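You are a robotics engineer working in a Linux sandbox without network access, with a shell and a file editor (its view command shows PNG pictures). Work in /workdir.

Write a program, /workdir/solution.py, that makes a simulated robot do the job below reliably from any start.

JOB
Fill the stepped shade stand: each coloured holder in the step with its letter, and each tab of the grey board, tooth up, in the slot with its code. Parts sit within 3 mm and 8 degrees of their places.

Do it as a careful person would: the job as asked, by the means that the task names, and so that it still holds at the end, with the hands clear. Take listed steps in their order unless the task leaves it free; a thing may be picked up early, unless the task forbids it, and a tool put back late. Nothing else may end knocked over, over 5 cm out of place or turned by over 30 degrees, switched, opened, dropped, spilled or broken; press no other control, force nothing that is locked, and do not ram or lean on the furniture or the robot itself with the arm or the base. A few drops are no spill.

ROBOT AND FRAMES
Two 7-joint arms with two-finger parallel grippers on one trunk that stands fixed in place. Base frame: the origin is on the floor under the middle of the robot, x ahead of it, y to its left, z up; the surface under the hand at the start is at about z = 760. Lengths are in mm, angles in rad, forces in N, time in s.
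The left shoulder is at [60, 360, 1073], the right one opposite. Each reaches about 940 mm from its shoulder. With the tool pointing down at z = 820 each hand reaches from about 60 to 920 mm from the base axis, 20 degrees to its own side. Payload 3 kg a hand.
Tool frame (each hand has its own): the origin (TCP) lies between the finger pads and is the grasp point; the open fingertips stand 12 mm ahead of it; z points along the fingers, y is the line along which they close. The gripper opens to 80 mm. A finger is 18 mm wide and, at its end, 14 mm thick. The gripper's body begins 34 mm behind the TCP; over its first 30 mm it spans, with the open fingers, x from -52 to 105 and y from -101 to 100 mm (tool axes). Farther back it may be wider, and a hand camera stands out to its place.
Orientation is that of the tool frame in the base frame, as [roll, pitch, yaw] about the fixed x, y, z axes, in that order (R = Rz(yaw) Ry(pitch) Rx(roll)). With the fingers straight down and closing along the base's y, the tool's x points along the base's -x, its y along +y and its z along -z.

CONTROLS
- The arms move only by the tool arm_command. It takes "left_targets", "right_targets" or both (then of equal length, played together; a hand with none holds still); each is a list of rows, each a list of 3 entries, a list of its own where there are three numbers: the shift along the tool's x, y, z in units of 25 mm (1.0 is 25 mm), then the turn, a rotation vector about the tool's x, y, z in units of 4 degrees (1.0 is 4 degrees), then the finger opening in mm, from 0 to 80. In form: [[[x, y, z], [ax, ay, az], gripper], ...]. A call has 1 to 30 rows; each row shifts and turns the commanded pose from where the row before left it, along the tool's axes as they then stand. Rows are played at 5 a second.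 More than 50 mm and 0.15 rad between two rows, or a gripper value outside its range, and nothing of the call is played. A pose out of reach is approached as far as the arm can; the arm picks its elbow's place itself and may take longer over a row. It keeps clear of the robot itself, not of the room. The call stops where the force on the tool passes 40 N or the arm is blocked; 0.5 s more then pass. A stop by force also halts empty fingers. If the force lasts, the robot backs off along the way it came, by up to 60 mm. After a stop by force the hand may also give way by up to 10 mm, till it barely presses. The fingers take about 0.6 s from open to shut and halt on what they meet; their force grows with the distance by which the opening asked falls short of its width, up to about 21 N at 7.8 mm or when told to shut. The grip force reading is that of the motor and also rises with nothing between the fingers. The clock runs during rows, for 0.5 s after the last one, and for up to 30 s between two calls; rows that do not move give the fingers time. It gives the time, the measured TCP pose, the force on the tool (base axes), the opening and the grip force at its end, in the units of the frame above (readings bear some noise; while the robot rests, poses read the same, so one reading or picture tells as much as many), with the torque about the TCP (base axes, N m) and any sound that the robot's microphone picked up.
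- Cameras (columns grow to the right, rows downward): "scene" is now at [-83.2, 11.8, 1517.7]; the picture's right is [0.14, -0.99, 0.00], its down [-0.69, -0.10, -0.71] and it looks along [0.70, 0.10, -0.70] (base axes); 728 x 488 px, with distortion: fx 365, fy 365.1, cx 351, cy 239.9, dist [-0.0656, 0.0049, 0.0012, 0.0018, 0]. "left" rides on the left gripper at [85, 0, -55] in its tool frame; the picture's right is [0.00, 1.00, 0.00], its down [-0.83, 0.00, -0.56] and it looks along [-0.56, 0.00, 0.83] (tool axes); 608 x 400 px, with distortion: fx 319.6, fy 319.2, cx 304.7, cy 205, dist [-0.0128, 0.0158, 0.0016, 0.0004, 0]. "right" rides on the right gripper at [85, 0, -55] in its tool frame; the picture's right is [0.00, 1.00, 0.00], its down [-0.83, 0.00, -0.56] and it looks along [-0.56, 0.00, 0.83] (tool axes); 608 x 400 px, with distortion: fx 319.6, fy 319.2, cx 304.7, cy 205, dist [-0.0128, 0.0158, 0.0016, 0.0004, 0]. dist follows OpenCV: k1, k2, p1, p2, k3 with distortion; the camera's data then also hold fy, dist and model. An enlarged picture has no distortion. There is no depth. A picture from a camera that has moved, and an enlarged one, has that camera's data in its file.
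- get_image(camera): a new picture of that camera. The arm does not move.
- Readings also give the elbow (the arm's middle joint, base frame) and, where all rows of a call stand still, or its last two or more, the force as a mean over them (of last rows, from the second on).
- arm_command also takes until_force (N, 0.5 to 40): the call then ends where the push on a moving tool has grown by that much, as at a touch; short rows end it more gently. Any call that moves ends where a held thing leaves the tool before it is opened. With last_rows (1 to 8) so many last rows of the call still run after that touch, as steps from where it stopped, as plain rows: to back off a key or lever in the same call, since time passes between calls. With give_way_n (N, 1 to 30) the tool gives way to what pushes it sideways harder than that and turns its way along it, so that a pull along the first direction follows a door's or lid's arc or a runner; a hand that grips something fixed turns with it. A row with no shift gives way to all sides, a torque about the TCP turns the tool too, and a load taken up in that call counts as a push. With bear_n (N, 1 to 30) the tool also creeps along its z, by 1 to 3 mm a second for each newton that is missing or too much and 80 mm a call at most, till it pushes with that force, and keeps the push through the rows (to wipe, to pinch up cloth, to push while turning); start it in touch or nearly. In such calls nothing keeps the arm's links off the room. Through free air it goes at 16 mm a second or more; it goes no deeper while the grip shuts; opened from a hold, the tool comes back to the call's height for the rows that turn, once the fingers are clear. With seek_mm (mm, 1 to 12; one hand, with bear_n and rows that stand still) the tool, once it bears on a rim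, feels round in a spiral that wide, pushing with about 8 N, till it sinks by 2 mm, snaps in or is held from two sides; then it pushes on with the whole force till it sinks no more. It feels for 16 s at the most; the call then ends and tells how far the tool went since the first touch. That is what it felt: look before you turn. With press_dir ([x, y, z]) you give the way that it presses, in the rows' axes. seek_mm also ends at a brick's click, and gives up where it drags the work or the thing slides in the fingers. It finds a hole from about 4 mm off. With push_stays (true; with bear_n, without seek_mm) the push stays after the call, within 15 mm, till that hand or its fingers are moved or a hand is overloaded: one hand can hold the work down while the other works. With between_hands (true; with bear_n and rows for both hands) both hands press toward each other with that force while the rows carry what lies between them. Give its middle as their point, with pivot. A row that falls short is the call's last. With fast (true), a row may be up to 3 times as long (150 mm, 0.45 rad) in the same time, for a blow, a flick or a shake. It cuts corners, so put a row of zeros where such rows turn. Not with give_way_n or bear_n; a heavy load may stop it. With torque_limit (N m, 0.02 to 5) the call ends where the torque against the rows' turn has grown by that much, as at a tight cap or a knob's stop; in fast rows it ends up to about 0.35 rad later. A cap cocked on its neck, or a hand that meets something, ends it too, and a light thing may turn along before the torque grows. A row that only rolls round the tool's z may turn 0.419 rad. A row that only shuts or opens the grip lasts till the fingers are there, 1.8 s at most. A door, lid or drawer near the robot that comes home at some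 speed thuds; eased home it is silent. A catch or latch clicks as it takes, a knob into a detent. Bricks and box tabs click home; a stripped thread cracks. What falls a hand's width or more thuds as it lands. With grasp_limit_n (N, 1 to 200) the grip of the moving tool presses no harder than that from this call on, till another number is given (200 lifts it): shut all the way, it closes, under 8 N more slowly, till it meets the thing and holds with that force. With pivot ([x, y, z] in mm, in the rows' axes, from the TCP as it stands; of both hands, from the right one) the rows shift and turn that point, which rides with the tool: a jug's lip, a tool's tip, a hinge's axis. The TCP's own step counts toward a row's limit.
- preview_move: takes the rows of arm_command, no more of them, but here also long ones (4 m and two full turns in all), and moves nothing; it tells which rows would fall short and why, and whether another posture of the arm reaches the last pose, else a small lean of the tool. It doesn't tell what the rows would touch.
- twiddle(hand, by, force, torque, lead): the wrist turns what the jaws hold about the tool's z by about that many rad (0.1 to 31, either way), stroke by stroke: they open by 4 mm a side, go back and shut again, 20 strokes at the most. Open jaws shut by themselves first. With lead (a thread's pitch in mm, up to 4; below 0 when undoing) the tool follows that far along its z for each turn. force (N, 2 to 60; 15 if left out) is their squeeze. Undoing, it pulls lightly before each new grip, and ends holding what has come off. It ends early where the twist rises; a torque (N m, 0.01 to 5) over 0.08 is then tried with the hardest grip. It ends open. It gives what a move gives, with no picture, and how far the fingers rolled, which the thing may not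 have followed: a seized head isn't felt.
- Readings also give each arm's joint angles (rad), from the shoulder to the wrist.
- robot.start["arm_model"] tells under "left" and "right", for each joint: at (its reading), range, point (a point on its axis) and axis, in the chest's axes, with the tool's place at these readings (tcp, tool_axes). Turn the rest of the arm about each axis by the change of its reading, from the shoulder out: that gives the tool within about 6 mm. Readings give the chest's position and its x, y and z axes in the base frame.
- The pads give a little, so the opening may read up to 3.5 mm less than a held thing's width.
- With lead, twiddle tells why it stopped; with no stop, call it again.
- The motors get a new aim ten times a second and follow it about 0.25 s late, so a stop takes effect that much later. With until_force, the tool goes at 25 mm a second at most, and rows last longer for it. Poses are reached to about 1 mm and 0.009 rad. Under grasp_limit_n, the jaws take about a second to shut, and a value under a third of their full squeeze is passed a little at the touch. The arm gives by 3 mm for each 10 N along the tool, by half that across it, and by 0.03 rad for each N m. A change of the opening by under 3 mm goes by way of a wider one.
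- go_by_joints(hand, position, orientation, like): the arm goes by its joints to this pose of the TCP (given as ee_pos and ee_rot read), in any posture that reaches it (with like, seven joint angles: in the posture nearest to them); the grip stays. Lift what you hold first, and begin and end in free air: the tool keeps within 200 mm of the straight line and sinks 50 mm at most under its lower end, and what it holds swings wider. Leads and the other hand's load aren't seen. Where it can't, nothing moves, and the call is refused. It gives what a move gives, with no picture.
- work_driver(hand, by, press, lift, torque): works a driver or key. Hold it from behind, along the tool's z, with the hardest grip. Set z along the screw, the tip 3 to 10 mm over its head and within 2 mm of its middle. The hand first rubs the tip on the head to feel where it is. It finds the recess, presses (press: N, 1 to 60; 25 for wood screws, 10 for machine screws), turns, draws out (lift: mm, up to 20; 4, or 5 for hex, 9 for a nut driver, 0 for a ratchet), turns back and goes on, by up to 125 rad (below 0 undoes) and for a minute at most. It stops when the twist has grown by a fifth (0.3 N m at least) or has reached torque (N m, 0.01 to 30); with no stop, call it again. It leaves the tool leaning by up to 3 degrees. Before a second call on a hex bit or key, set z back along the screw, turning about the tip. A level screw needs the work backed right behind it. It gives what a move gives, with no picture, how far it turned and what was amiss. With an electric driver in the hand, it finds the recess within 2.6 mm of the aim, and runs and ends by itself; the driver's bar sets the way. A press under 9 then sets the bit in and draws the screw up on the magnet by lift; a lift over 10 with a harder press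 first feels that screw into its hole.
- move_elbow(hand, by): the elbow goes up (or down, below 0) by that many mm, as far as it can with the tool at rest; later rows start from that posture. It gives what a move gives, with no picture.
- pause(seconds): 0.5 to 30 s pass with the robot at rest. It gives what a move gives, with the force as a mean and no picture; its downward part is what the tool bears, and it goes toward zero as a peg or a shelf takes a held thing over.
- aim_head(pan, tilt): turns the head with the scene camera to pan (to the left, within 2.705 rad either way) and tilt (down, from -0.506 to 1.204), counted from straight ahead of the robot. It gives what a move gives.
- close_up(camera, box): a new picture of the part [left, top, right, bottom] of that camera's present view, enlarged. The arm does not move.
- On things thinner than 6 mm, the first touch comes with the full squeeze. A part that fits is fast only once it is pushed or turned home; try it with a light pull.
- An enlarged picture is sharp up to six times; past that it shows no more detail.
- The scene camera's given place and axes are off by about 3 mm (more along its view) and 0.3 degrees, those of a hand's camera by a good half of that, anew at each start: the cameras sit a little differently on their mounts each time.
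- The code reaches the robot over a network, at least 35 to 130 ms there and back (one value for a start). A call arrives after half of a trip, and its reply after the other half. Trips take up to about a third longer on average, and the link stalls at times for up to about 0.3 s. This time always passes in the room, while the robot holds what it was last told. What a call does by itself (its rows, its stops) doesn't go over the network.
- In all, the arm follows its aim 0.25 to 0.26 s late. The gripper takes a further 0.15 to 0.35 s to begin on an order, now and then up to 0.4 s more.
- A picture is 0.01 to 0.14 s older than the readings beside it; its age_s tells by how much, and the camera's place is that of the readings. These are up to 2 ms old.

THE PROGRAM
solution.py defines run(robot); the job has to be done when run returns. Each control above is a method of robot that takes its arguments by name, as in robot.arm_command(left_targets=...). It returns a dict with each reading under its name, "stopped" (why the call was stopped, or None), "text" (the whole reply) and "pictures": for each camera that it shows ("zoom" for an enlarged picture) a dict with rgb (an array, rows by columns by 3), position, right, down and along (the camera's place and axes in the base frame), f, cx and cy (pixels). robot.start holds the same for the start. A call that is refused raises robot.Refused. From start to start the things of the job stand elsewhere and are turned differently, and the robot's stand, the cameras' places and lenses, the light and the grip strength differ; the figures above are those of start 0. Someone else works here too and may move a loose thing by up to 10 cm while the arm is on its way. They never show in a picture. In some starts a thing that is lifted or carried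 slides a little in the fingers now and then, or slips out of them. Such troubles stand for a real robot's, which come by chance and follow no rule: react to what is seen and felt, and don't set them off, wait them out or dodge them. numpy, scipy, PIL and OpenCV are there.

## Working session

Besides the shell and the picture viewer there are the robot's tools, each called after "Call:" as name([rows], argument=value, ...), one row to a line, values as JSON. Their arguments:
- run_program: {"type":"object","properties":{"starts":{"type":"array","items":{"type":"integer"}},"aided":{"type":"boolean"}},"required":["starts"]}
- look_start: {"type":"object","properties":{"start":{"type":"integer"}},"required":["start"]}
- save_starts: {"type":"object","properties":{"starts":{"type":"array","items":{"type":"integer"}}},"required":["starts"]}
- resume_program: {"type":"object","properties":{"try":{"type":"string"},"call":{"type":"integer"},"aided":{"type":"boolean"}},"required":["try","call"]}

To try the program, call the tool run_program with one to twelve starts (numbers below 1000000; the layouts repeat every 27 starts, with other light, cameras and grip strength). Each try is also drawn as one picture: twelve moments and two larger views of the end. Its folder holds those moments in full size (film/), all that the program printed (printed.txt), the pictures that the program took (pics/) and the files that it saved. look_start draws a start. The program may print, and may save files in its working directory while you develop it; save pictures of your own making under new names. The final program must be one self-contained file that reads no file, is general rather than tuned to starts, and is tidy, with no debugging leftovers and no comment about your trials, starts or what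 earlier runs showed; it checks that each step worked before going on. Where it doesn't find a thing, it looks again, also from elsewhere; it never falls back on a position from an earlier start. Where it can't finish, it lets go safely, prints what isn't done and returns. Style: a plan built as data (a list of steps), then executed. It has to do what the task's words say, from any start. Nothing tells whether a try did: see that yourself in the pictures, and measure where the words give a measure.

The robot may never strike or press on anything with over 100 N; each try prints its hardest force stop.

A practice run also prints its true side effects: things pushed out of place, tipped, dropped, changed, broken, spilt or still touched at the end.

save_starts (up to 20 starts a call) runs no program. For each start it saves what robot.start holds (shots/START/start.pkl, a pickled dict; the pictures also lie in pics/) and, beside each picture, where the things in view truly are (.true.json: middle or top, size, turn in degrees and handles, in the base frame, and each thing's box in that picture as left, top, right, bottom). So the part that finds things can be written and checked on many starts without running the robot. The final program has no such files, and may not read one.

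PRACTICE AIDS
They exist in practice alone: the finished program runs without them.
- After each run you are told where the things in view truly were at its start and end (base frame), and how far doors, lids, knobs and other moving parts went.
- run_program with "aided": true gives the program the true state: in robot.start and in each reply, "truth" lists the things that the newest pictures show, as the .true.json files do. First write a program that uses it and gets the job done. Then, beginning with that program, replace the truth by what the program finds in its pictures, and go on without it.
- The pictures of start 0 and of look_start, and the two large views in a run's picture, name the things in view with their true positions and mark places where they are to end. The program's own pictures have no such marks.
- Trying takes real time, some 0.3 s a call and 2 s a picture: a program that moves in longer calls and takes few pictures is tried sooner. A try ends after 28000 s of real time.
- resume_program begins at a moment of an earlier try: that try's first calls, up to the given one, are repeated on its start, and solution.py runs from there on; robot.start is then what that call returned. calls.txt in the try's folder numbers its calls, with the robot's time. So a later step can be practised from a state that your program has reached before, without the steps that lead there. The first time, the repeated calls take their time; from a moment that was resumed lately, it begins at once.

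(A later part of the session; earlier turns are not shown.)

Call:
run_program(starts=[171,168,169,180,188,198,166,178], aided=false)

```text
start 171: the program ran to its end; ended at 945 s after 345 calls; force stops 0; side effects: none; picture: runs/020_start171/film.png
truly, at the start (base frame, mm): sample tab middle [648.0, 102.0, 794.0], turned -90.0 degrees; sample tab middle [700.0, 136.0, 794.0], turned -90.0 degrees; sample tab middle [648.0, -148.0, 794.0], turned -90.0 degrees; sample tab middle [700.0, -182.0, 794.0], turned -90.0 degrees; tab holder middle [603.0, -298.0, 772.0], turned 45.0 degrees; sample tab middle [648.0, -216.0, 794.0], turned -90.0 degrees; sample tab middle [700.0, 68.0, 794.0], turned -90.0 degrees; sample tab middle [700.0, -216.0, 794.0], turned -90.0 degrees; sample tab middle [648.0, 136.0, 794.0], turned -90.0 degrees; tab holder middle [594.0, 161.0, 778.0], turned -115.0 degrees; sample tab middle [700.0, -148.0, 794.0], turned -90.0 degrees; sample tab middle [648.0, -182.0, 794.0], turned -90.0 degrees; sample tab middle [648.0, 68.0, 794.0], turned -90.0 degrees; sample tab middle [700.0, 102.0, 794.0], turned -90.0 degrees; tab holder middle [756.0, -192.0, 773.0], turned -82.0 degrees; pink flask lid middle [688.0, -393.0, 975.0], turned -90.0 degrees
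truly, at the end (base frame, mm): sample tab middle [640.0, -2.0, 814.0], turned -90.0 degrees; sample tab middle [639.0, -27.0, 814.0], turned -90.0 degrees; sample tab middle [640.0, -52.0, 814.0], turned -90.0 degrees; sample tab middle [640.0, -78.0, 814.0], turned -90.0 degrees; tab holder middle [634.0, -40.0, 788.0], turned -90.0 degrees; sample tab middle [678.0, -3.0, 825.0], turned -90.0 degrees; sample tab middle [678.0, -28.0, 825.0], turned -90.0 degrees; sample tab middle [678.0, -53.0, 825.0], turned -90.0 degrees; sample tab middle [678.0, -78.0, 825.0], turned -90.0 degrees; tab holder middle [672.0, -40.0, 799.0], turned -90.0 degrees; sample tab middle [648.0, 102.0, 794.0], turned -89.0 degrees; sample tab middle [648.0, -182.0, 794.0], turned -90.0 degrees; sample tab middle [648.0, 68.0, 794.0], turned -90.0 degrees; sample tab middle [700.0, 102.0, 794.0], turned -90.0 degrees; tab holder middle [777.0, -214.0, 773.0], turned -88.0 degrees; pink flask lid middle [688.0, -393.0, 975.0], turned -90.0 degrees
truly, parts that move: lamp head turns from 0 (shut) to 35 (open) degrees: -0 at the start, -0 to -0 on the way, -0 at the end; powder jar lid turns from 0 (shut) to 170 (open) degrees: 128 at the start, 128 to 128 on the way, 128 at the end; locking tweezers leaf turns from 0 (shut) to 4 (open) degrees: 4.5 at the start, 4.5 to 4.5 on the way, 4.5 at the end; tweezers slide lock slides from 0 (shut) to 80 (open) mm: 0 at the start, 0 to 0 on the way, 0 at the end
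seat holder C: no hand has room to take holder C to its place
seat holder C: no hand has room to take holder C to its place
seat holder C: no hand has room to take holder C to its place
holder C: holder C is not properly between the fingers
seat holder C: no hand has room to take holder C to its place
seat holder C: no hand has room to take holder C to its place
seat holder C: no hand has room to take holder C to its place
seat holder C: no hand has room to take holder C to its place
seat holder C: no hand has room to take holder C to its place
seat holder C: no hand has room to take holder C to its place
Not in place: holder C, tab C1, tab C2, tab C3, tab C4

start 168: the program ran to its end; ended at 791 s after 365 calls; force stops 0; side effects: none; picture: runs/020_start168/film.png
truly, at the start (base frame, mm): sample tab middle [698.0, 152.0, 794.0], turned -90.0 degrees; sample tab middle [750.0, 186.0, 794.0], turned -90.0 degrees; sample tab middle [698.0, -98.0, 794.0], turned -90.0 degrees; sample tab middle [750.0, -132.0, 794.0], turned -90.0 degrees; tab holder middle [721.0, -238.0, 775.0], turned -113.0 degrees; sample tab middle [698.0, -166.0, 794.0], turned -90.0 degrees; sample tab middle [750.0, 118.0, 794.0], turned -90.0 degrees; sample tab middle [750.0, -166.0, 794.0], turned -90.0 degrees; sample tab middle [698.0, 186.0, 794.0], turned -90.0 degrees; tab holder middle [673.0, 296.0, 772.0], turned 23.0 degrees; sample tab middle [750.0, -98.0, 794.0], turned -90.0 degrees; sample tab middle [698.0, -132.0, 794.0], turned -90.0 degrees; sample tab middle [698.0, 118.0, 794.0], turned -90.0 degrees; sample tab middle [750.0, 152.0, 794.0], turned -90.0 degrees; tab holder middle [602.0, -19.0, 778.0], turned -179.0 degrees; pink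 flask lid middle [738.0, -343.0, 975.0], turned -90.0 degrees
truly, at the end (base frame, mm): sample tab middle [690.0, 48.0, 814.0], turned -90.0 degrees; sample tab middle [690.0, 23.0, 814.0], turned -90.0 degrees; sample tab middle [690.0, -2.0, 814.0], turned -90.0 degrees; sample tab middle [690.0, -27.0, 814.0], turned -90.0 degrees; tab holder middle [684.0, 10.0, 788.0], turned -90.0 degrees; sample tab middle [728.0, 47.0, 825.0], turned -90.0 degrees; sample tab middle [728.0, 22.0, 825.0], turned -90.0 degrees; sample tab middle [728.0, -3.0, 825.0], turned -90.0 degrees; sample tab middle [728.0, -28.0, 825.0], turned -90.0 degrees; tab holder middle [722.0, 10.0, 799.0], turned -90.0 degrees; sample tab middle [766.0, 47.0, 836.0], turned -90.0 degrees; sample tab middle [766.0, 22.0, 836.0], turned -90.0 degrees; sample tab middle [766.0, -3.0, 836.0], turned -90.0 degrees; sample tab middle [766.0, -28.0, 836.0], turned -91.0 degrees; tab holder middle [760.0, 10.0, 810.0], turned -90.0 degrees; pink flask lid middle [738.0, -343.0, 975.0], turned -90.0 degrees
truly, parts that move: lamp head turns from 0 (shut) to 35 (open) degrees: -0 at the start, -0 to -0 on the way, -0 at the end; lamp button slides from 0 (shut) to 3 (open) mm: -0 at the start, -0 to -0 on the way, -0 at the end; powder jar lid turns from 0 (shut) to 170 (open) degrees: 128 at the start, 128 to 128 on the way, 128 at the end; tweezers slide lock slides from 0 (shut) to 80 (open) mm: 0 at the start, 0 to 0 on the way, 0 at the end
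All holders and tabs are in their places.

start 169: the program ran to its end; ended at 1109 s after 519 calls; force stops 0; side effects: none; picture: runs/020_start169/film.png
truly, at the start (base frame, mm): sample tab middle [748.0, 52.0, 794.0], turned -90.0 degrees; sample tab middle [800.0, 86.0, 794.0], turned -90.0 degrees; sample tab middle [748.0, -198.0, 794.0], turned -90.0 degrees; sample tab middle [800.0, -232.0, 794.0], turned -90.0 degrees; tab holder middle [779.0, -326.0, 772.0], turned 179.0 degrees; sample tab middle [748.0, -266.0, 794.0], turned -90.0 degrees; sample tab middle [800.0, 18.0, 794.0], turned -90.0 degrees; sample tab middle [800.0, -266.0, 794.0], turned -90.0 degrees; sample tab middle [748.0, 86.0, 794.0], turned -90.0 degrees; tab holder middle [661.0, 75.0, 778.0], turned 177.0 degrees; sample tab middle [800.0, -198.0, 794.0], turned -90.0 degrees; sample tab middle [748.0, -232.0, 794.0], turned -90.0 degrees; sample tab middle [748.0, 18.0, 794.0], turned -90.0 degrees; sample tab middle [800.0, 52.0, 794.0], turned -90.0 degrees; tab holder middle [741.0, 183.0, 772.0], turned 104.0 degrees; pink flask lid middle [788.0, -443.0, 975.0], turned -90.0 degrees
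truly, at the end (base frame, mm): sample tab middle [740.0, -53.0, 814.0], turned -90.0 degrees; sample tab middle [740.0, -77.0, 814.0], turned -90.0 degrees; sample tab middle [740.0, -102.0, 814.0], turned -90.0 degrees; sample tab middle [740.0, -127.0, 814.0], turned -90.0 degrees; tab holder middle [734.0, -90.0, 788.0], turned -90.0 degrees; sample tab middle [779.0, -53.0, 825.0], turned -90.0 degrees; sample tab middle [778.0, -78.0, 825.0], turned -90.0 degrees; sample tab middle [779.0, -103.0, 825.0], turned -90.0 degrees; sample tab middle [778.0, -128.0, 825.0], turned -90.0 degrees; tab holder middle [772.0, -90.0, 799.0], turned -90.0 degrees; sample tab middle [816.0, -53.0, 836.0], turned -90.0 degrees; sample tab middle [816.0, -78.0, 836.0], turned -90.0 degrees; sample tab middle [816.0, -103.0, 836.0], turned -90.0 degrees; sample tab middle [816.0, -128.0, 836.0], turned -90.0 degrees; tab holder middle [810.0, -90.0, 810.0], turned -90.0 degrees; pink flask lid middle [788.0, -443.0, 975.0], turned -90.0 degrees
truly, parts that move: lamp head turns from 0 (shut) to 35 (open) degrees: -0 at the start, -0 to -0 on the way, -0 at the end; lamp button slides from 0 (shut) to 3 (open) mm: -0 at the start, -0 to -0 on the way, -0 at the end; powder jar lid turns from 0 (shut) to 170 (open) degrees: 128 at the start, 128 to 128 on the way, 128 at the end; tweezers slide lock slides from 0 (shut) to 80 (open) mm: 0 at the start, 0 to 0 on the way, 0 at the end
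holder C: the left arm stopped: stopped in row 9 (left hand): the held thing left the tool; the commanded pose is now the measured one
holder C: the left arm stopped: stopped in row 5 (left hand): the held thing left the tool; the commanded pose is now the measured one
All holders and tabs are in their places.

start 180: the program ran to its end; ended at 929 s after 429 calls; force stops 0; side effects: none; picture: runs/020_start180/film.png
truly, at the start (base frame, mm): sample tab middle [698.0, 202.0, 794.0], turned -90.0 degrees; sample tab middle [750.0, 236.0, 794.0], turned -90.0 degrees; sample tab middle [698.0, -48.0, 794.0], turned -90.0 degrees; sample tab middle [750.0, -82.0, 794.0], turned -90.0 degrees; tab holder middle [607.0, 70.0, 778.0], turned -45.0 degrees; sample tab middle [698.0, -116.0, 794.0], turned -90.0 degrees; sample tab middle [750.0, 168.0, 794.0], turned -90.0 degrees; sample tab middle [750.0, -116.0, 794.0], turned -90.0 degrees; sample tab middle [698.0, 236.0, 794.0], turned -90.0 degrees; tab holder middle [594.0, 254.0, 778.0], turned -116.0 degrees; sample tab middle [750.0, -48.0, 794.0], turned -90.0 degrees; sample tab middle [698.0, -82.0, 794.0], turned -90.0 degrees; sample tab middle [698.0, 168.0, 794.0], turned -90.0 degrees; sample tab middle [750.0, 202.0, 794.0], turned -90.0 degrees; tab holder middle [847.0, -322.0, 772.0], turned -56.0 degrees; lamp head middle [773.0, 490.0, 1257.0], turned to -0.0 degrees (shut 0.0, open 35.0)
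truly, at the end (base frame, mm): sample tab middle [690.0, 97.0, 814.0], turned -91.0 degrees; sample tab middle [690.0, 72.0, 814.0], turned -90.0 degrees; sample tab middle [690.0, 47.0, 814.0], turned -90.0 degrees; sample tab middle [690.0, 22.0, 814.0], turned -90.0 degrees; tab holder middle [684.0, 60.0, 788.0], turned -90.0 degrees; sample tab middle [728.0, 97.0, 825.0], turned -90.0 degrees; sample tab middle [728.0, 72.0, 825.0], turned -90.0 degrees; sample tab middle [728.0, 47.0, 825.0], turned -90.0 degrees; sample tab middle [728.0, 22.0, 825.0], turned -90.0 degrees; tab holder middle [722.0, 60.0, 799.0], turned -90.0 degrees; sample tab middle [766.0, 97.0, 836.0], turned -90.0 degrees; sample tab middle [766.0, 72.0, 836.0], turned -90.0 degrees; sample tab middle [766.0, 47.0, 836.0], turned -90.0 degrees; sample tab middle [766.0, 22.0, 836.0], turned -90.0 degrees; tab holder middle [760.0, 60.0, 810.0], turned -90.0 degrees; pink flask lid middle [738.0, -293.0, 975.0], turned -90.0 degrees
truly, parts that move: lamp head turns from 0 (shut) to 35 (open) degrees: -0 at the start, -0 to -0 on the way, -0 at the end; lamp button slides from 0 (shut) to 3 (open) mm: -0 at the start, -0 to -0 on the way, -0 at the end; powder jar lid turns from 0 (shut) to 170 (open) degrees: 128 at the start, 128 to 128 on the way, 128 at the end; tweezers slide lock slides from 0 (shut) to 80 (open) mm: 0 at the start, 0 to 0 on the way, 0 at the end
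holder B: the right arm stopped: stopped in row 7 (right hand): the held thing left the tool; the commanded pose is now the measured one
All holders and tabs are in their places.

start 188: the program ran to its end; ended at 780 s after 360 calls; force stops 0; side effects: none; picture: runs/020_start188/film.png
truly, at the start (base frame, mm): sample tab middle [698.0, 152.0, 794.0], turned -90.0 degrees; sample tab middle [750.0, 186.0, 794.0], turned -90.0 degrees; sample tab middle [698.0, -98.0, 794.0], turned -90.0 degrees; sample tab middle [750.0, -132.0, 794.0], turned -90.0 degrees; tab holder middle [722.0, -253.0, 772.0], turned 163.0 degrees; sample tab middle [698.0, -166.0, 794.0], turned -90.0 degrees; sample tab middle [750.0, 118.0, 794.0], turned -90.0 degrees; sample tab middle [750.0, -166.0, 794.0], turned -90.0 degrees; sample tab middle [698.0, 186.0, 794.0], turned -90.0 degrees; tab holder middle [769.0, 308.0, 772.0], turned 94.0 degrees; sample tab middle [750.0, -98.0, 794.0], turned -90.0 degrees; sample tab middle [698.0, -132.0, 794.0], turned -90.0 degrees; sample tab middle [698.0, 118.0, 794.0], turned -90.0 degrees; sample tab middle [750.0, 152.0, 794.0], turned -90.0 degrees; tab holder middle [615.0, 10.0, 778.0], turned -90.0 degrees; pink flask lid middle [738.0, -343.0, 975.0], turned -90.0 degrees
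truly, at the end (base frame, mm): sample tab middle [690.0, 47.0, 814.0], turned -90.0 degrees; sample tab middle [690.0, 22.0, 814.0], turned -91.0 degrees; sample tab middle [690.0, -3.0, 814.0], turned -90.0 degrees; sample tab middle [690.0, -28.0, 814.0], turned -90.0 degrees; tab holder middle [684.0, 10.0, 788.0], turned -90.0 degrees; sample tab middle [728.0, 47.0, 825.0], turned -90.0 degrees; sample tab middle [728.0, 23.0, 825.0], turned -90.0 degrees; sample tab middle [728.0, -2.0, 825.0], turned -90.0 degrees; sample tab middle [728.0, -28.0, 825.0], turned -90.0 degrees; tab holder middle [722.0, 10.0, 799.0], turned -90.0 degrees; sample tab middle [766.0, 47.0, 836.0], turned -90.0 degrees; sample tab middle [766.0, 22.0, 836.0], turned -90.0 degrees; sample tab middle [766.0, -3.0, 836.0], turned -90.0 degrees; sample tab middle [766.0, -28.0, 836.0], turned -90.0 degrees; tab holder middle [760.0, 10.0, 810.0], turned -90.0 degrees; pink flask lid middle [738.0, -343.0, 975.0], turned -90.0 degrees
truly, parts that move: lamp head turns from 0 (shut) to 35 (open) degrees: -0 at the start, -0 to -0 on the way, -0 at the end; lamp button slides from 0 (shut) to 3 (open) mm: -0 at the start, -0 to -0 on the way, -0 at the end; powder jar lid turns from 0 (shut) to 170 (open) degrees: 128 at the start, 128 to 128 on the way, 128 at the end; tweezers slide lock slides from 0 (shut) to 80 (open) mm: 0 at the start, 0 to 0 on the way, 0 at the end
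All holders and tabs are in their places.

start 198: the program ran to its end; ended at 943 s after 350 calls; force stops 0; side effects: none; picture: runs/020_start198/film.png
truly, at the start (base frame, mm): sample tab middle [648.0, 102.0, 794.0], turned -90.0 degrees; sample tab middle [700.0, 136.0, 794.0], turned -90.0 degrees; sample tab middle [648.0, -148.0, 794.0], turned -90.0 degrees; sample tab middle [700.0, -182.0, 794.0], turned -90.0 degrees; tab holder middle [603.0, -298.0, 772.0], turned 45.0 degrees; sample tab middle [648.0, -216.0, 794.0], turned -90.0 degrees; sample tab middle [700.0, 68.0, 794.0], turned -90.0 degrees; sample tab middle [700.0, -216.0, 794.0], turned -90.0 degrees; sample tab middle [648.0, 136.0, 794.0], turned -90.0 degrees; tab holder middle [594.0, 161.0, 778.0], turned -115.0 degrees; sample tab middle [700.0, -148.0, 794.0], turned -90.0 degrees; sample tab middle [648.0, -182.0, 794.0], turned -90.0 degrees; sample tab middle [648.0, 68.0, 794.0], turned -90.0 degrees; sample tab middle [700.0, 102.0, 794.0], turned -90.0 degrees; tab holder middle [756.0, -192.0, 773.0], turned -82.0 degrees; pink flask lid middle [688.0, -393.0, 975.0], turned -90.0 degrees
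truly, at the end (base frame, mm): sample tab middle [640.0, -2.0, 814.0], turned -90.0 degrees; sample tab middle [640.0, -27.0, 814.0], turned -90.0 degrees; sample tab middle [640.0, -52.0, 814.0], turned -90.0 degrees; sample tab middle [640.0, -77.0, 814.0], turned -90.0 degrees; tab holder middle [634.0, -40.0, 788.0], turned -90.0 degrees; sample tab middle [678.0, -2.0, 825.0], turned -90.0 degrees; sample tab middle [678.0, -27.0, 825.0], turned -90.0 degrees; sample tab middle [678.0, -52.0, 825.0], turned -91.0 degrees; sample tab middle [679.0, -77.0, 825.0], turned -90.0 degrees; tab holder middle [672.0, -40.0, 799.0], turned -90.0 degrees; sample tab middle [646.0, 102.0, 794.0], turned -90.0 degrees; sample tab middle [648.0, -182.0, 794.0], turned -90.0 degrees; sample tab middle [648.0, 68.0, 794.0], turned -90.0 degrees; sample tab middle [700.0, 102.0, 794.0], turned -90.0 degrees; tab holder middle [773.0, -228.0, 773.0], turned -86.0 degrees; pink flask lid middle [688.0, -393.0, 975.0], turned -90.0 degrees
truly, parts that move: lamp head turns from 0 (shut) to 35 (open) degrees: -0 at the start, -0 to -0 on the way, -0 at the end; lamp button slides from 0 (shut) to 3 (open) mm: -0 at the start, -0 to -0 on the way, -0 at the end; powder jar lid turns from 0 (shut) to 170 (open) degrees: 128 at the start, 128 to 128.3 on the way, 128.3 at the end; tweezers slide lock slides from 0 (shut) to 80 (open) mm: 0 at the start, 0 to 0.2 on the way, 0.2 at the end
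holder A: the right arm stopped: stopped in row 13 (right hand): the held thing left the tool; the commanded pose is now the measured one
seat holder C: no hand has room to take holder C to its place
seat holder C: no hand has room to take holder C to its place
seat holder C: no hand has room to take holder C to its place
holder C: holder C is not properly between the fingers
seat holder C: no hand has room to take holder C to its place
seat holder C: no hand has room to take holder C to its place
seat holder C: no hand has room to take holder C to its place
seat holder C: no hand has room to take holder C to its place
seat holder C: no hand has room to take holder C to its place
seat holder C: no hand has room to take holder C to its place
Not in place: holder C, tab C1, tab C2, tab C3, tab C4

start 166: the program ran to its end; ended at 774 s after 367 calls; force stops 0; side effects: none; picture: runs/020_start166/film.png
truly, at the start (base frame, mm): sample tab middle [698.0, 102.0, 794.0], turned -90.0 degrees; sample tab middle [750.0, 136.0, 794.0], turned -90.0 degrees; sample tab middle [698.0, -148.0, 794.0], turned -90.0 degrees; sample tab middle [750.0, -182.0, 794.0], turned -90.0 degrees; tab holder middle [653.0, -294.0, 772.0], turned -135.0 degrees; sample tab middle [698.0, -216.0, 794.0], turned -90.0 degrees; sample tab middle [750.0, 68.0, 794.0], turned -90.0 degrees; sample tab middle [750.0, -216.0, 794.0], turned -90.0 degrees; sample tab middle [698.0, 136.0, 794.0], turned -90.0 degrees; tab holder middle [630.0, 139.0, 778.0], turned -138.0 degrees; sample tab middle [750.0, -148.0, 794.0], turned -90.0 degrees; sample tab middle [698.0, -182.0, 794.0], turned -90.0 degrees; sample tab middle [698.0, 68.0, 794.0], turned -90.0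 degrees; sample tab middle [750.0, 102.0, 794.0], turned -90.0 degrees; tab holder middle [615.0, -40.0, 778.0], turned -90.0 degrees; pink flask lid middle [738.0, -393.0, 975.0], turned -90.0 degrees
truly, at the end (base frame, mm): sample tab middle [690.0, -3.0, 814.0], turned -90.0 degrees; sample tab middle [690.0, -28.0, 814.0], turned -90.0 degrees; sample tab middle [690.0, -53.0, 814.0], turned -90.0 degrees; sample tab middle [690.0, -78.0, 814.0], turned -90.0 degrees; tab holder middle [684.0, -40.0, 788.0], turned -90.0 degrees; sample tab middle [728.0, -2.0, 825.0], turned -90.0 degrees; sample tab middle [728.0, -27.0, 825.0], turned -90.0 degrees; sample tab middle [728.0, -52.0, 825.0], turned -90.0 degrees; sample tab middle [728.0, -77.0, 825.0], turned -90.0 degrees; tab holder middle [722.0, -40.0, 799.0], turned -90.0 degrees; sample tab middle [765.0, -2.0, 836.0], turned -90.0 degrees; sample tab middle [766.0, -27.0, 836.0], turned -90.0 degrees; sample tab middle [766.0, -52.0, 836.0], turned -90.0 degrees; sample tab middle [766.0, -77.0, 836.0], turned -90.0 degrees; tab holder middle [760.0, -40.0, 810.0], turned -90.0 degrees; pink flask lid middle [738.0, -393.0, 975.0], turned -90.0 degrees
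truly, parts that move: lamp head turns from 0 (shut) to 35 (open) degrees: -0 at the start, -0 to -0 on the way, -0 at the end; lamp button slides from 0 (shut) to 3 (open) mm: -0 at the start, -0 to -0 on the way, -0 at the end; powder jar lid turns from 0 (shut) to 170 (open) degrees: 128 at the start, 128 to 128 on the way, 128 at the end; tweezers slide lock slides from 0 (shut) to 80 (open) mm: 0 at the start, 0 to 0 on the way, 0 at the end
All holders and tabs are in their places.

start 178: the program ran to its end; ended at 1511 s after 534 calls; force stops 0; side effects: none; picture: runs/020_start178/film.png
truly, at the start (base frame, mm): sample tab middle [748.0, 252.0, 794.0], turned -90.0 degrees; sample tab middle [800.0, 286.0, 794.0], turned -90.0 degrees; sample tab middle [748.0, 2.0, 794.0], turned -90.0 degrees; sample tab middle [800.0, -32.0, 794.0], turned -90.0 degrees; tab holder middle [673.0, -68.0, 778.0], turned 159.0 degrees; sample tab middle [748.0, -66.0, 794.0], turned -90.0 degrees; sample tab middle [800.0, 218.0, 794.0], turned -90.0 degrees; sample tab middle [800.0, -66.0, 794.0], turned -90.0 degrees; sample tab middle [748.0, 286.0, 794.0], turned -90.0 degrees; tab holder middle [641.0, 279.0, 778.0], turned 79.0 degrees; sample tab middle [800.0, 2.0, 794.0], turned -90.0 degrees; sample tab middle [748.0, -32.0, 794.0], turned -90.0 degrees; sample tab middle [748.0, 218.0, 794.0], turned -90.0 degrees; sample tab middle [800.0, 252.0, 794.0], turned -90.0 degrees; tab holder middle [737.0, -157.0, 772.0], turned -8.0 degrees; pink flask lid middle [788.0, -243.0, 975.0], turned -90.0 degrees
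truly, at the end (base frame, mm): sample tab middle [740.0, 148.0, 814.0], turned -90.0 degrees; sample tab middle [740.0, 123.0, 814.0], turned -90.0 degrees; sample tab middle [740.0, 98.0, 814.0], turned -90.0 degrees; sample tab middle [740.0, 73.0, 814.0], turned -90.0 degrees; tab holder middle [734.0, 110.0, 788.0], turned -90.0 degrees; sample tab middle [777.0, 148.0, 825.0], turned -90.0 degrees; sample tab middle [778.0, 123.0, 825.0], turned -90.0 degrees; sample tab middle [778.0, 98.0, 825.0], turned -90.0 degrees; sample tab middle [777.0, 73.0, 825.0], turned -90.0 degrees; tab holder middle [772.0, 110.0, 799.0], turned -90.0 degrees; sample tab middle [816.0, 148.0, 836.0], turned -90.0 degrees; sample tab middle [816.0, 123.0, 836.0], turned -90.0 degrees; sample tab middle [816.0, 98.0, 836.0], turned -90.0 degrees; sample tab middle [816.0, 73.0, 836.0], turned -91.0 degrees; tab holder middle [810.0, 110.0, 810.0], turned -90.0 degrees
truly, parts that move: lamp head turns from 0 (shut) to 35 (open) degrees: -0 at the start, -0 to -0 on the way, -0 at the end; lamp button slides from 0 (shut) to 3 (open) mm: -0 at the start, -0 to -0 on the way, -0 at the end; powder jar lid turns from 0 (shut) to 170 (open) degrees: 128 at the start, 128 to 128 on the way, 128 at the end; tweezers slide lock slides from 0 (shut) to 80 (open) mm: 0 at the start, 0 to 0 on the way, 0 at the end
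holder B: holder B is not properly between the fingers
holder B: holder B is not properly between the fingers
holder B: holder B is not properly between the fingers
All holders and tabs are in their places.
```

```bash
cd /workdir; cut -c1-170 runs/020_start171/notes.txt | grep -v -E "watch|detour" | grep -n -E "holder C|TROUBLE|makeshift|way up" | cut -c1-150 | grep -v -E "makeshift holder C (left|right) -?90 (4[0-9]|[5-9][0-9]|[0-9]{3})" | head -40; ls runs/020_start171 runs/020_start171/film; cat lg.py
```

```text
20:[98 t209.9] STEP find holder C
21:[98 t209.9] guess holder C 0.9 [753.0, -193.0, 778.0]
23:[100 t221.0] search holder C 0.91 [755.7, -192.27, 774.12] [-3.92, 59.63, 7.32]
29:[109 t276.0] way up 0 0 0
38:[125 t316.5] way up 0 0 0
50:[138 t342.4] way up 0 0 0
57:[150 t360.9] STEP seat holder C
66:[150 t360.9] TROUBLE seat holder C no hand has room to take holder C to its place
75:[150 t360.9] TROUBLE seat holder C no hand has room to take holder C to its place
84:[150 t360.9] TROUBLE seat holder C no hand has room to take holder C to its place
89:[156 t407.2] way up 0 0 0
99:[171 t433.8] way up 0 0 0
109:[189 t469.3] way up 0 0 0
119:[203 t494.6] way up 0 0 0
127:[213 t510.0] STEP seat holder C
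131:[213 t510.0] makeshift holder C left 90 39.42 [1.0, -7.28, 5.91, 44.17, -26.38, 3.81]
136:[213 t510.0] leg holder C left [-17.66, 49.05, 12.0] [0.9, -0.44, -0.0] 24.0 [-43.51, -143.49, 12.0]
137:[216 t548.5] hover holder C 0.29 [-2.46, 1.31, -3.99] [2.77, -1.95, -1.48]
138:[220 t560.8] inspect holder C 0.97 [-0.0, -0.23, -0.6] [0.12, -0.85, -0.29]
150:[227 t609.4] way up 0 0 0
167:[241 t656.2] way up 0 0 0
176:[250 t670.6] makeshift holder C left 90 33.87 [0.99, -1.02, 4.33, 40.84, -27.57, -4.19]
180:[250 t670.6] makeshift holder C right 90 30.51 [0.98, -8.03, 5.31, 44.21, -29.02, -1.97]
181:[250 t670.6] leg holder C right [-17.16, 48.28, 12.0] [0.87, -0.49, 0.0] 24.0 [-40.0, -135.0, 12.0]
182:[252 t705.7] hover holder C 0.44 [-0.12, 0.25, 0.65] [-1.25, 0.04, -1.23]
183:[252 t705.7] both holder C [755.51, -192.45, 773.79] [-3.91, 58.71, 7.02]
184:[254 t711.0] gripped holder C 0.0 -0.26 1.02 [0.3, 0.3, 0.9]
185:[254 t711.0] TROUBLE holder C holder C is not properly between the fingers
186:[258 t720.5] inspect holder C 0.11 [4.26, 4.17, -2.83] [-5.1, 0.56, -3.27]
187:[258 t720.5] guess holder C 1 [794.68, -180.7, 778.0]
189:[260 t724.0] search holder C 0.74 [788.09, -216.33, 767.44] [-1.89, 52.14, 0.14]
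198:[260 t724.0] TROUBLE seat holder C no hand has room to take holder C to its place
207:[260 t724.0] TROUBLE seat holder C no hand has room to take holder C to its place
216:[260 t724.0] TROUBLE seat holder C no hand has room to take holder C to its place
222:[264 t761.7] way up 0 0 0
232:[278 t789.2] way up 0 0 0
242:[294 t824.5] way up 0 0 0
252:[310 t852.2] way up 0 0 0
258:[321 t870.1] STEP put a tab into holder C
259:[321 t870.1] STEP put a tab into holder C
runs/020_start171:
calls.txt
film
film.png
heights.npy
log.pkl
notes.txt
pics
printed.txt
solution.py

runs/020_start171/film:
00_0s.png
01_27s.png
02_70s.png
03_103s.png
04_150s.png
05_194s.png
06_274s.png
07_341s.png
08_441s.png
09_598s.png
10_798s.png
11_945s.png
import pickle,cv2,numpy as np,glob,sys
def load(d):
    out=[]
    f=open(d+'/log.pkl','rb')
    while True:
        try: n,kw,r=pickle.load(f)
        except (EOFError,pickle.UnpicklingError): break
        if r.get('pictures'):
            r['pictures']={k:dict(p,rgb=cv2.imdecode(p['rgb'],1)) for k,p in r['pictures'].items()}
        out.append((n,kw,r))
    return out
def montage(path,ims,cols,scale=1,labels=None):
    W,H=int(608*scale),int(400*scale)
    t=[]
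    for i,im in enumerate(ims):
        im=np.ascontiguousarray(np.clip(im,0,255).astype(np.uint8))
        if im.ndim==2: im=np.dstack([im]*3)
        k=min(W/im.shape[1],H/im.shape[0]);im=cv2.resize(im,None,fx=k,fy=k,interpolation=cv2.INTER_AREA)
        c=np.zeros((H,W,3),np.uint8);c[:im.shape[0],:im.shape[1]]=im[:H,:W]
        cv2.putText(c,str(labels[i] if labels else i),(3,14),0,.5,(255,255,0),1);t.append(c)
    while len(t)%cols: t.append(t[0]*0)
    cv2.imwrite(path,np.vstack([np.hstack(t[i:i+cols]) for i in range(0,len(t),cols)])[:,:,::-1])
if __name__=='__main__':
    # lg.py rundir cols scale [call numbers or a:b]
    L=load(sys.argv[1]);sel=[]
    for a in sys.argv[4:]:
        sel+=list(range(*map(int,a.split(':')))) if ':' in a else [int(a)]
    idx=[i for i,(n,kw,r) in enumerate(L) if n in('close_up','get_image') and (not sel or i in sel)]
    montage('v/a.png',[list(L[i][2]['pictures'].values())[0]['rgb'] for i in idx],int(sys.argv[2]),float(sys.argv[3]),idx)
```

```bash
cd /workdir; cut -c1-170 runs/020_start178/notes.txt | grep -v -E "watch|detour" | grep -E "holder B|TROUBLE|makeshift|way up [^0]" | cut -c1-150 | grep -v -E "makeshift holder . (left|right) -?90 (4[0-9]|[5-9][0-9]|[0-9]{3})" | head -50
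```

```text
[94 t201.0] STEP find holder B
[94 t201.0] guess holder B 0.77 [643.0, 278.03, 778.0]
[96 t208.7] search holder B 0.88 [641.09, 279.1, 778.78] [-0.46, 2.15, 168.88]
[116 t254.3] STEP seat holder B
[116 t254.3] leg holder B left [0.0, 0.0, 28.0] [0.0, -0.0, -1.0] 24.0 [32.0, 0.0, 21.0]
[118 t261.9] hover holder B 0.8 [-0.25, -0.11, -0.03] [-0.9, -0.12, 0.32]
[118 t261.9] both holder B [640.94, 278.86, 779.04] [-0.85, 1.07, 169.15]
[122 t268.7] gripped holder B 23.2 0.34 -0.55 [0.1, 0.2, -0.4]
[123 t270.4] TROUBLE holder B holder B is not properly between the fingers
[129 t281.4] inspect holder B 0.04 [-3.23, 0.65, 2.56] [-8.03, 4.52, 9.34]
[129 t281.4] guess holder B 1 [640.95, 279.29, 778.0]
[131 t284.7] search holder B 0.56 [607.83, 282.25, 770.33] [-127.07, 10.6, 118.09]
[133 t315.9] search holder B 0.97 [606.68, 279.26, 772.35] [-123.68, 10.58, 121.44]
[133 t315.9] leg holder B left [-9.0, 20.0, 12.0] [1.0, -0.0, 0.0] 24.0 [-61.51, 8.49, 50.0]
[135 t346.1] hover holder B 0.93 [0.13, 0.14, -0.19] [-0.04, 0.47, -0.52]
[135 t346.1] both holder B [606.7, 279.26, 772.35] [-123.53, 10.18, 121.34]
[137 t350.9] gripped holder B 23.2 0.78 0.17 [-0.1, 0.0, 0.1]
[141 t358.7] held holder B 23.2 0.98 [0.29, -0.32, -0.26] [-0.02, 0.6, 0.54]
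[150 t375.8] inspect holder B 0.44 [1.06, -0.1, 0.5] [0.71, -1.18, 0.42]
[150 t375.8] guess holder B 1 [669.98, 109.89, 778.0]
[152 t378.7] search holder B 0.27 [690.44, 121.38, 757.49] [68.53, 66.27, -69.1]
[154 t411.2] search holder B 0.39 [671.74, 60.99, 773.09] [122.13, 6.68, -123.18]
[156 t441.2] search holder B 0.22 [676.91, 220.12, 771.18] [-123.63, 5.99, 124.35]
[158 t467.4] guess holder B 0.87 [715.0, 119.03, 778.0]
[161 t474.8] search holder B 0.22 [674.2, 100.82, 787.62] [66.89, -157.69, -19.32]
[163 t498.9] search holder B 0.64 [672.35, 61.25, 771.83] [-124.75, 5.03, -125.17]
[163 t498.9] leg holder B right [10.92, 0.0, 12.0] [-0.97, -0.26, -0.0] 24.0 [-52.0, -147.0, 50.0]
[167 t538.8] hover holder B -0.17 [-3.92, -6.08, -0.82] [-0.03, -1.53, 1.97]
[169 t545.5] inspect holder B 0.38 [-11.79, -2.16, -1.5] [-13.47, 4.62, -0.65]
[169 t545.5] guess holder B 1 [672.35, 61.25, 778.0]
[172 t549.4] search holder B 0.65 [691.02, 168.08, 779.32] [-28.64, -85.98, -29.28]
[172 t549.4] leg holder B right [10.92, -20.0, 12.0] [-0.97, 0.26, -0.0] 24.0 [-43.51, -126.51, 50.0]
[174 t582.8] hover holder B 0.68 [1.12, 1.02, -1.44] [0.04, 0.32, 0.0]
[174 t582.8] both holder B [691.79, 168.8, 778.27] [-28.67, -85.55, -29.21]
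[177 t588.7] gripped holder B 23.3 0.1 -0.66 [0.4, -0.8, 0.4]
[180 t595.0] held holder B 23.3 0.98 [0.01, 0.06, 0.03] [0.41, -0.24, 0.19]
[187 t609.3] inspect holder B 0.43 [0.3, 1.78, -0.59] [0.13, 0.16, -0.52]
[187 t609.3] guess holder B 1 [688.32, -25.07, 778.0]
[189 t612.7] search holder B 0.26 [706.51, -13.74, 764.86] [111.5, 116.61, 18.07]
[191 t642.9] search holder B 0.59 [690.59, -76.95, 771.09] [5.9, -89.76, 6.0]
[194 t676.9] search holder B 0.42 [687.91, 9.44, 782.29] [-125.46, 12.78, 126.51]
[196 t703.9] guess holder B 0.86 [739.0, -21.97, 778.0]
[198 t710.0] search holder B 0.25 [687.27, -12.7, 780.93] [118.86, -121.74, -11.84]
[200 t735.8] search holder B 0.54 [688.11, -59.48, 780.9] [126.05, -4.24, 125.25]
[202 t768.3] search holder B 0.25 [661.55, 115.04, 783.24] [78.92, 7.22, 161.13]
[202 t768.3] guess holder B 0.49 [679.0, -21.97, 778.0]
[204 t792.3] search holder B 0.41 [691.08, -11.77, 757.03] [64.57, -71.94, 73.89]
[206 t822.3] search holder B 0.59 [693.9, -73.57, 774.54] [8.48, -89.83, 9.46]
[208 t854.0] guess holder B 0.38 [799.0, -21.97, 778.0]
[210 t858.8] search holder B 0.64 [742.37, 35.94, 790.8] [4.99, -13.17, 136.73]
```

```bash
cd /workdir; grep -E "holder B|TROUBLE|STEP seat" runs/020_start178/notes.txt | grep -v makeshift | cut -c1-140 | sed -n 52,100p; python3 lg.py runs/020_start178 3 0.6 150 152 169 174 187 189 210
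```

```text
[210 t858.8] leg holder B left [0.0, -37.0, 29.92] [0.0, 0.26, -0.97] 24.0 [32.0, 0.0, 21.0]
[213 t890.2] hover holder B 0.62 [0.75, -1.99, 4.49] [-1.01, 1.96, -0.49]
[213 t890.2] both holder B [743.15, 33.92, 796.14] [1.19, -13.79, 135.98]
[218 t898.2] gripped holder B 0.3 0.2 0.02 [0.0, -0.1, -0.3]
[218 t898.2] TROUBLE holder B holder B is not properly between the fingers
[222 t904.1] inspect holder B 0.59 [2.49, -1.28, -2.09] [-0.9, 0.28, -2.27]
[222 t904.1] guess holder B 1 [742.65, 34.42, 778.0]
[224 t907.2] search holder B 0.87 [727.75, 16.56, 789.56] [-7.58, -16.02, 134.36]
[224 t907.2] leg holder B left [0.0, 37.0, 29.92] [0.0, 0.26, -0.97] 24.0 [32.0, 0.0, 21.0]
[226 t936.1] hover holder B 0.9 [-0.49, -0.06, 0.82] [-0.68, -0.11, 0.42]
[226 t936.1] both holder B [727.63, 16.7, 790.21] [-8.24, -17.1, 134.51]
[229 t941.9] gripped holder B 23.0 0.39 0.05 [-0.3, -0.7, 0.7]
[230 t943.6] TROUBLE holder B holder B is not properly between the fingers
[234 t949.7] inspect holder B 0.14 [-6.61, 5.34, -2.88] [5.61, -1.67, 1.23]
[234 t949.7] guess holder B 1 [728.06, 18.51, 778.0]
[236 t953.2] search holder B 0.83 [722.06, 17.87, 789.16] [-16.16, -10.94, 135.45]
[236 t953.2] leg holder B left [0.0, 37.0, 29.92] [0.0, 0.26, -0.97] 24.0 [32.0, 0.0, 21.0]
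[238 t981.9] hover holder B 0.85 [0.85, -0.05, 0.07] [-0.93, 6.24, 0.01]
[238 t981.9] both holder B [722.42, 17.24, 790.03] [-21.97, -9.09, 134.56]
[240 t986.4] gripped holder B 22.9 -0.12 -0.78 [-0.8, 0.3, -0.2]
[243 t993.6] held holder B 22.9 0.89 [-0.14, -0.8, -0.73] [0.14, 2.43, -0.04]
[249 t1002.8] inspect holder B 0.89 [-0.28, -0.13, 0.53] [-1.11, -0.21, -0.32]
[249 t1002.8] STEP seat holder C
[379 t1228.8] STEP seat holder A
[379 t1228.8] STEP seat holder B
[379 t1228.8] STEP seat holder C
[392 t1252.3] STEP put a tab into holder B
[401 t1274.3] carrier holder B 0.92 [0.04, -0.76, 0.02] 0.0
[407 t1284.2] STEP put a tab into holder B
[417 t1308.4] carrier holder B 0.9 [-0.03, 0.07, -0.02] 0.0
[426 t1322.5] STEP put a tab into holder B
[435 t1338.5] carrier holder B 0.93 [0.1, 0.28, -0.0] 0.01
[442 t1346.9] carrier holder B 0.91 [0.02, -0.09, 0.01] 0.0
[448 t1358.0] STEP put a tab into holder B
[455 t1371.9] carrier holder B 0.92 [-0.41, 0.29, -0.02] 0.0
[533 t1504.2] STEP seat holder A
[533 t1504.2] STEP seat holder B
[533 t1504.2] STEP seat holder C
[533 t1504.2] STEP put a tab into holder B
[533 t1504.2] STEP put a tab into holder B
[533 t1504.2] STEP put a tab into holder B
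[533 t1504.2] STEP put a tab into holder B
```

View /workdir/v/a.png

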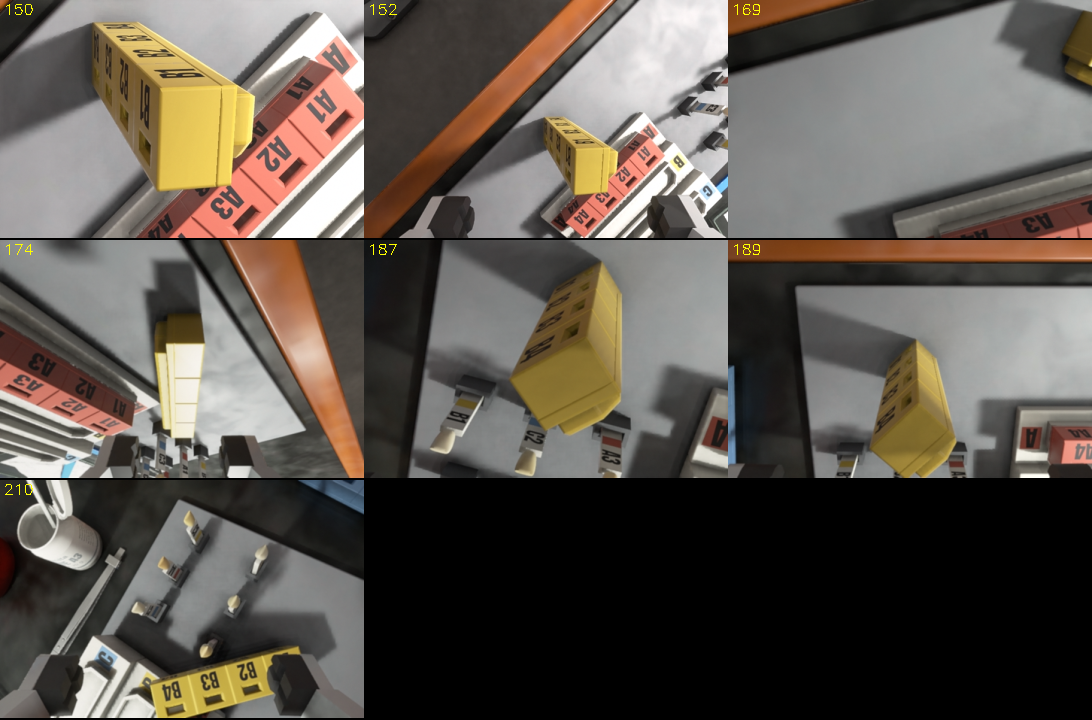

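```bash
cd /workdir; python3 lg.py runs/020_start171 2 0.9 100 216 252 260; grep -h hover runs/019*/notes.txt runs/020*/notes.txt | awk '{ if ($6<0.5) print }' | cut -c1-100
```

```text
[135 t333.1] hover holder B 0.43 [-0.1, 0.33, 0.53] [0.34, -0.71, -0.32]
[216 t548.5] hover holder C 0.29 [-2.46, 1.31, -3.99] [2.77, -1.95, -1.48]
[252 t705.7] hover holder C 0.44 [-0.12, 0.25, 0.65] [-1.25, 0.04, -1.23]
[167 t538.8] hover holder B -0.17 [-3.92, -6.08, -0.82] [-0.03, -1.53, 1.97]
[105 t271.7] hover holder A 0.04 [-1.94, 3.53, 2.64] [0.9, 1.02, 3.2]
[240 t639.5] hover holder C 0.49 [0.33, 0.08, 1.0] [-0.78, -0.31, -1.21]
```

View /workdir/v/a.png

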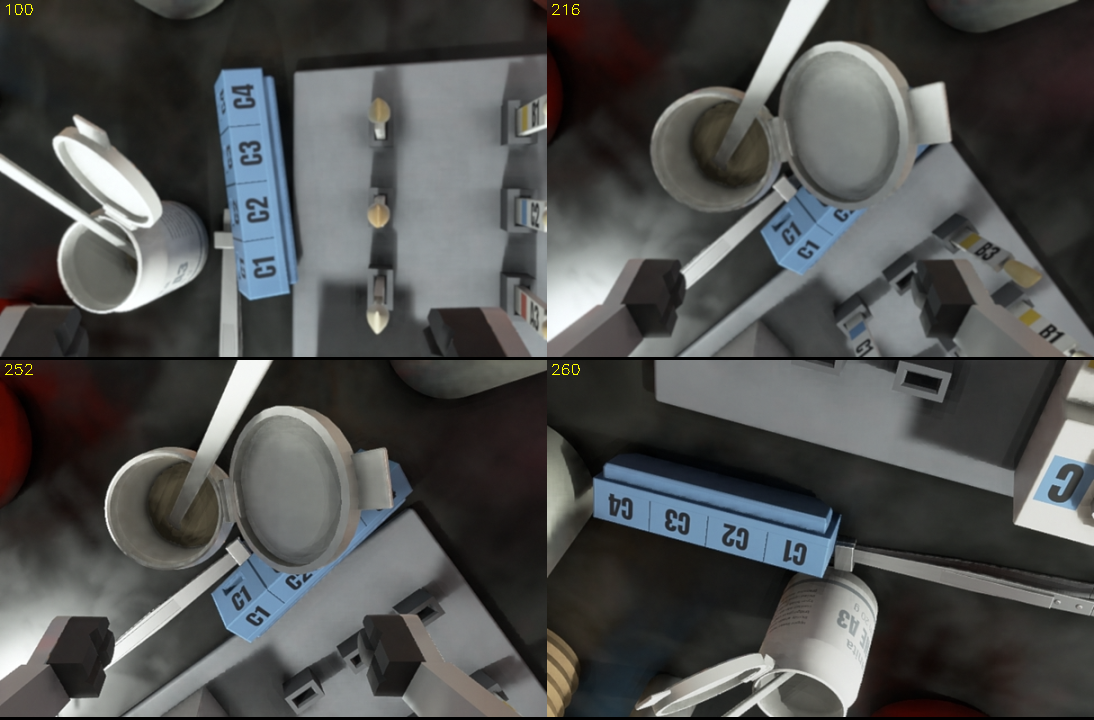

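```bash
cd /workdir; cat t53.py t34.py | head -80; ls exp; grep -E "makeshift" runs/020_start198/notes.txt | awk '$7<60' | cut -c1-130 | head -20
```

```text
exec(open('t34.py').read().split("if __name__=='__main__':\n    S=")[0])
VERB=True
def nine(hm,gone=()):
    j=setup(9,hm=hm);B=j.board.frame;h=j.holders['C']
    h.frame=shift(755.36,-192.27,773.51)@spin(np.radians([-3.85,59.72,7.01]))@shift(0,0,-12)
    for o in j.holders.values():
        if o is not h: j.note_place(o,j.homes[o].frame)
    for c,t in j.tabs.items():
        if c[0]=='A': j.note_place(t,j.homes[t].frame)
    for c in gone: j.tabs[c].frame=None
    return j,h
if __name__=='__main__':
  ims=[]
  for hm in range(5):
    j,h=nine(hm,['B3','C1']);print(hm);VERB=False;t=time.time();a,g=j.makeshift_grip(h);print(a and (a.side,g.cost,g.frame[:3,3],np.degrees(rotation_of(g.slack))),time.time()-t);ims+=[top(j,1.4,290,30,lean=l) for l in (0,1)]
  lg.montage('v/a.png',ims,4,.5)
exec(open('fake.py').read().split("if __name__=='__main__':\n  for s")[0])
def setup(s,flip=0,hm=None):
    j=make(s,hm);H=sorted(j.H,key=lambda h:h['centre'][1]);H=[H[0],H[2],H[1]]
    for l,h in zip('ABC',H): j.holders[l].frame=shift(*h['centre'])@turn('z',h['yaw']+90+flip)@turn('y',h['tilt'] if h['tilt']>30 else 0)@shift(0,0,-12)
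    return j
def top(j,k=0.9,x0=290,y0=40,extra=(),lean=False):
    T=j.terrain(lean=lean);u,v=np.meshgrid(np.arange(608),np.arange(400));B=j.board.frame
    h=j.chart.value(T.heights[0],place(B,np.dstack([(x0-v/k),(y0-u/k),0*u])),760)-760
    im=cv2.applyColorMap(np.uint8(np.clip(h*1.1+15,0,255)),cv2.COLORMAP_TURBO)[:,:,::-1].copy();im[h<1]=0
    for P in extra:
        for p in place(inv(B),P): cv2.circle(im,(int((y0-p[1])*k),int((x0-p[0])*k)),0,(255,255,255))
    return im
if __name__=='__main__':
    S=[6,7,23,26,17,9,18,21];ims=[]
    for s in S:
        j=setup(s);ims.append(top(j));print(s,j.board.frame[:2,3],[(place(inv(j.board.frame),h['centre']).round().tolist(),h['yaw'],h['tilt']) for h in j.H])
    lg.montage('v/a.png',ims,3,0.66,S)
013_start0.pkl
013_start12.pkl
013_start21.pkl
013_start3.pkl
014_start0.pkl
014_start18.pkl
014_start26.pkl
014_start9.pkl
H0.npy
H18.npy
H26.npy
H9.npy
drops.pkl
e1.py
e2.py
e3.py
e4.py
e5.py
guess.pkl
held.pkl
hull.py
pts0.npy
pts18.npy
pts26.npy
pts9.npy
scan_018_start36.pkl
scan_019_start139.pkl
scan_019_start149.pkl
scan_019_start155.pkl
scan_019_start160.pkl
st0.pkl
st18.pkl
st26.pkl
st9.pkl
[99 t221.1] makeshift holder A left -90 11.47 [-0.42, 0.23, 2.86, -23.47, -29.82, 14.9]
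[99 t221.1] makeshift holder A left -90 8.08 [0.11, 20.48, 6.32, 4.27, 23.18, 9.69]
[99 t221.1] makeshift holder A right -90 5.83 [-0.77, 19.24, 6.69, 1.84, 2.27, -0.4]
[99 t221.1] makeshift holder A right -90 5.23 [0.29, 21.46, 3.46, 0.62, 27.79, 9.39]
[156 t426.4] makeshift holder C left -90 401.94 [-0.71, -6.13, 0.53, 0.13, 7.73, 2.37]
[156 t426.4] makeshift holder C left -90 132.09 [0.99, -16.26, 6.43, 8.29, -23.16, -0.75]
[156 t426.4] makeshift holder C right -90 77.58 [-0.97, -20.39, 0.13, -2.41, 1.52, -1.74]
[156 t426.4] makeshift holder C right -90 88.24 [0.99, 1.97, 4.32, 25.6, -11.6, -0.0]
[156 t426.4] makeshift holder C left -90 151.46 [-0.02, -20.78, 1.29, 0.32, -44.35, -2.75]
[156 t426.4] makeshift holder C left -90 132.59 [0.99, -21.38, 4.38, -0.14, -29.64, -4.88]
[156 t426.4] makeshift holder C right -90 77.34 [-0.97, -22.49, 1.07, -0.59, 0.61, -1.01]
[156 t426.4] makeshift holder C right -90 130.48 [0.99, -16.34, 7.24, 9.19, -15.55, 0.85]
[156 t426.4] makeshift holder C left -90 151.31 [-0.0, -21.41, 0.62, 1.8, -37.04, -5.56]
[156 t426.4] makeshift holder C left -90 131.43 [1.0, -17.5, 6.9, 4.92, -22.9, -4.03]
[156 t426.4] makeshift holder C right -90 77.27 [-0.98, -22.75, 1.17, -0.09, -1.07, -1.74]
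[156 t426.4] makeshift holder C right -90 90.46 [0.96, 4.98, 7.76, 43.97, -10.85, 9.52]
[235 t596.0] makeshift holder C left -90 151.26 [-0.02, -11.44, 5.0, -0.59, -36.91, -9.11]
[235 t596.0] makeshift holder C left -90 129.8 [1.0, -21.7, 7.96, 0.5, -17.33, -3.51]
[235 t596.0] makeshift holder C right -90 77.55 [-1.0, -17.98, 0.98, -0.83, -3.13, 0.38]
[235 t596.0] makeshift holder C right -90 128.58 [0.99, -13.93, 7.09, 9.11, -16.41, -1.67]
```

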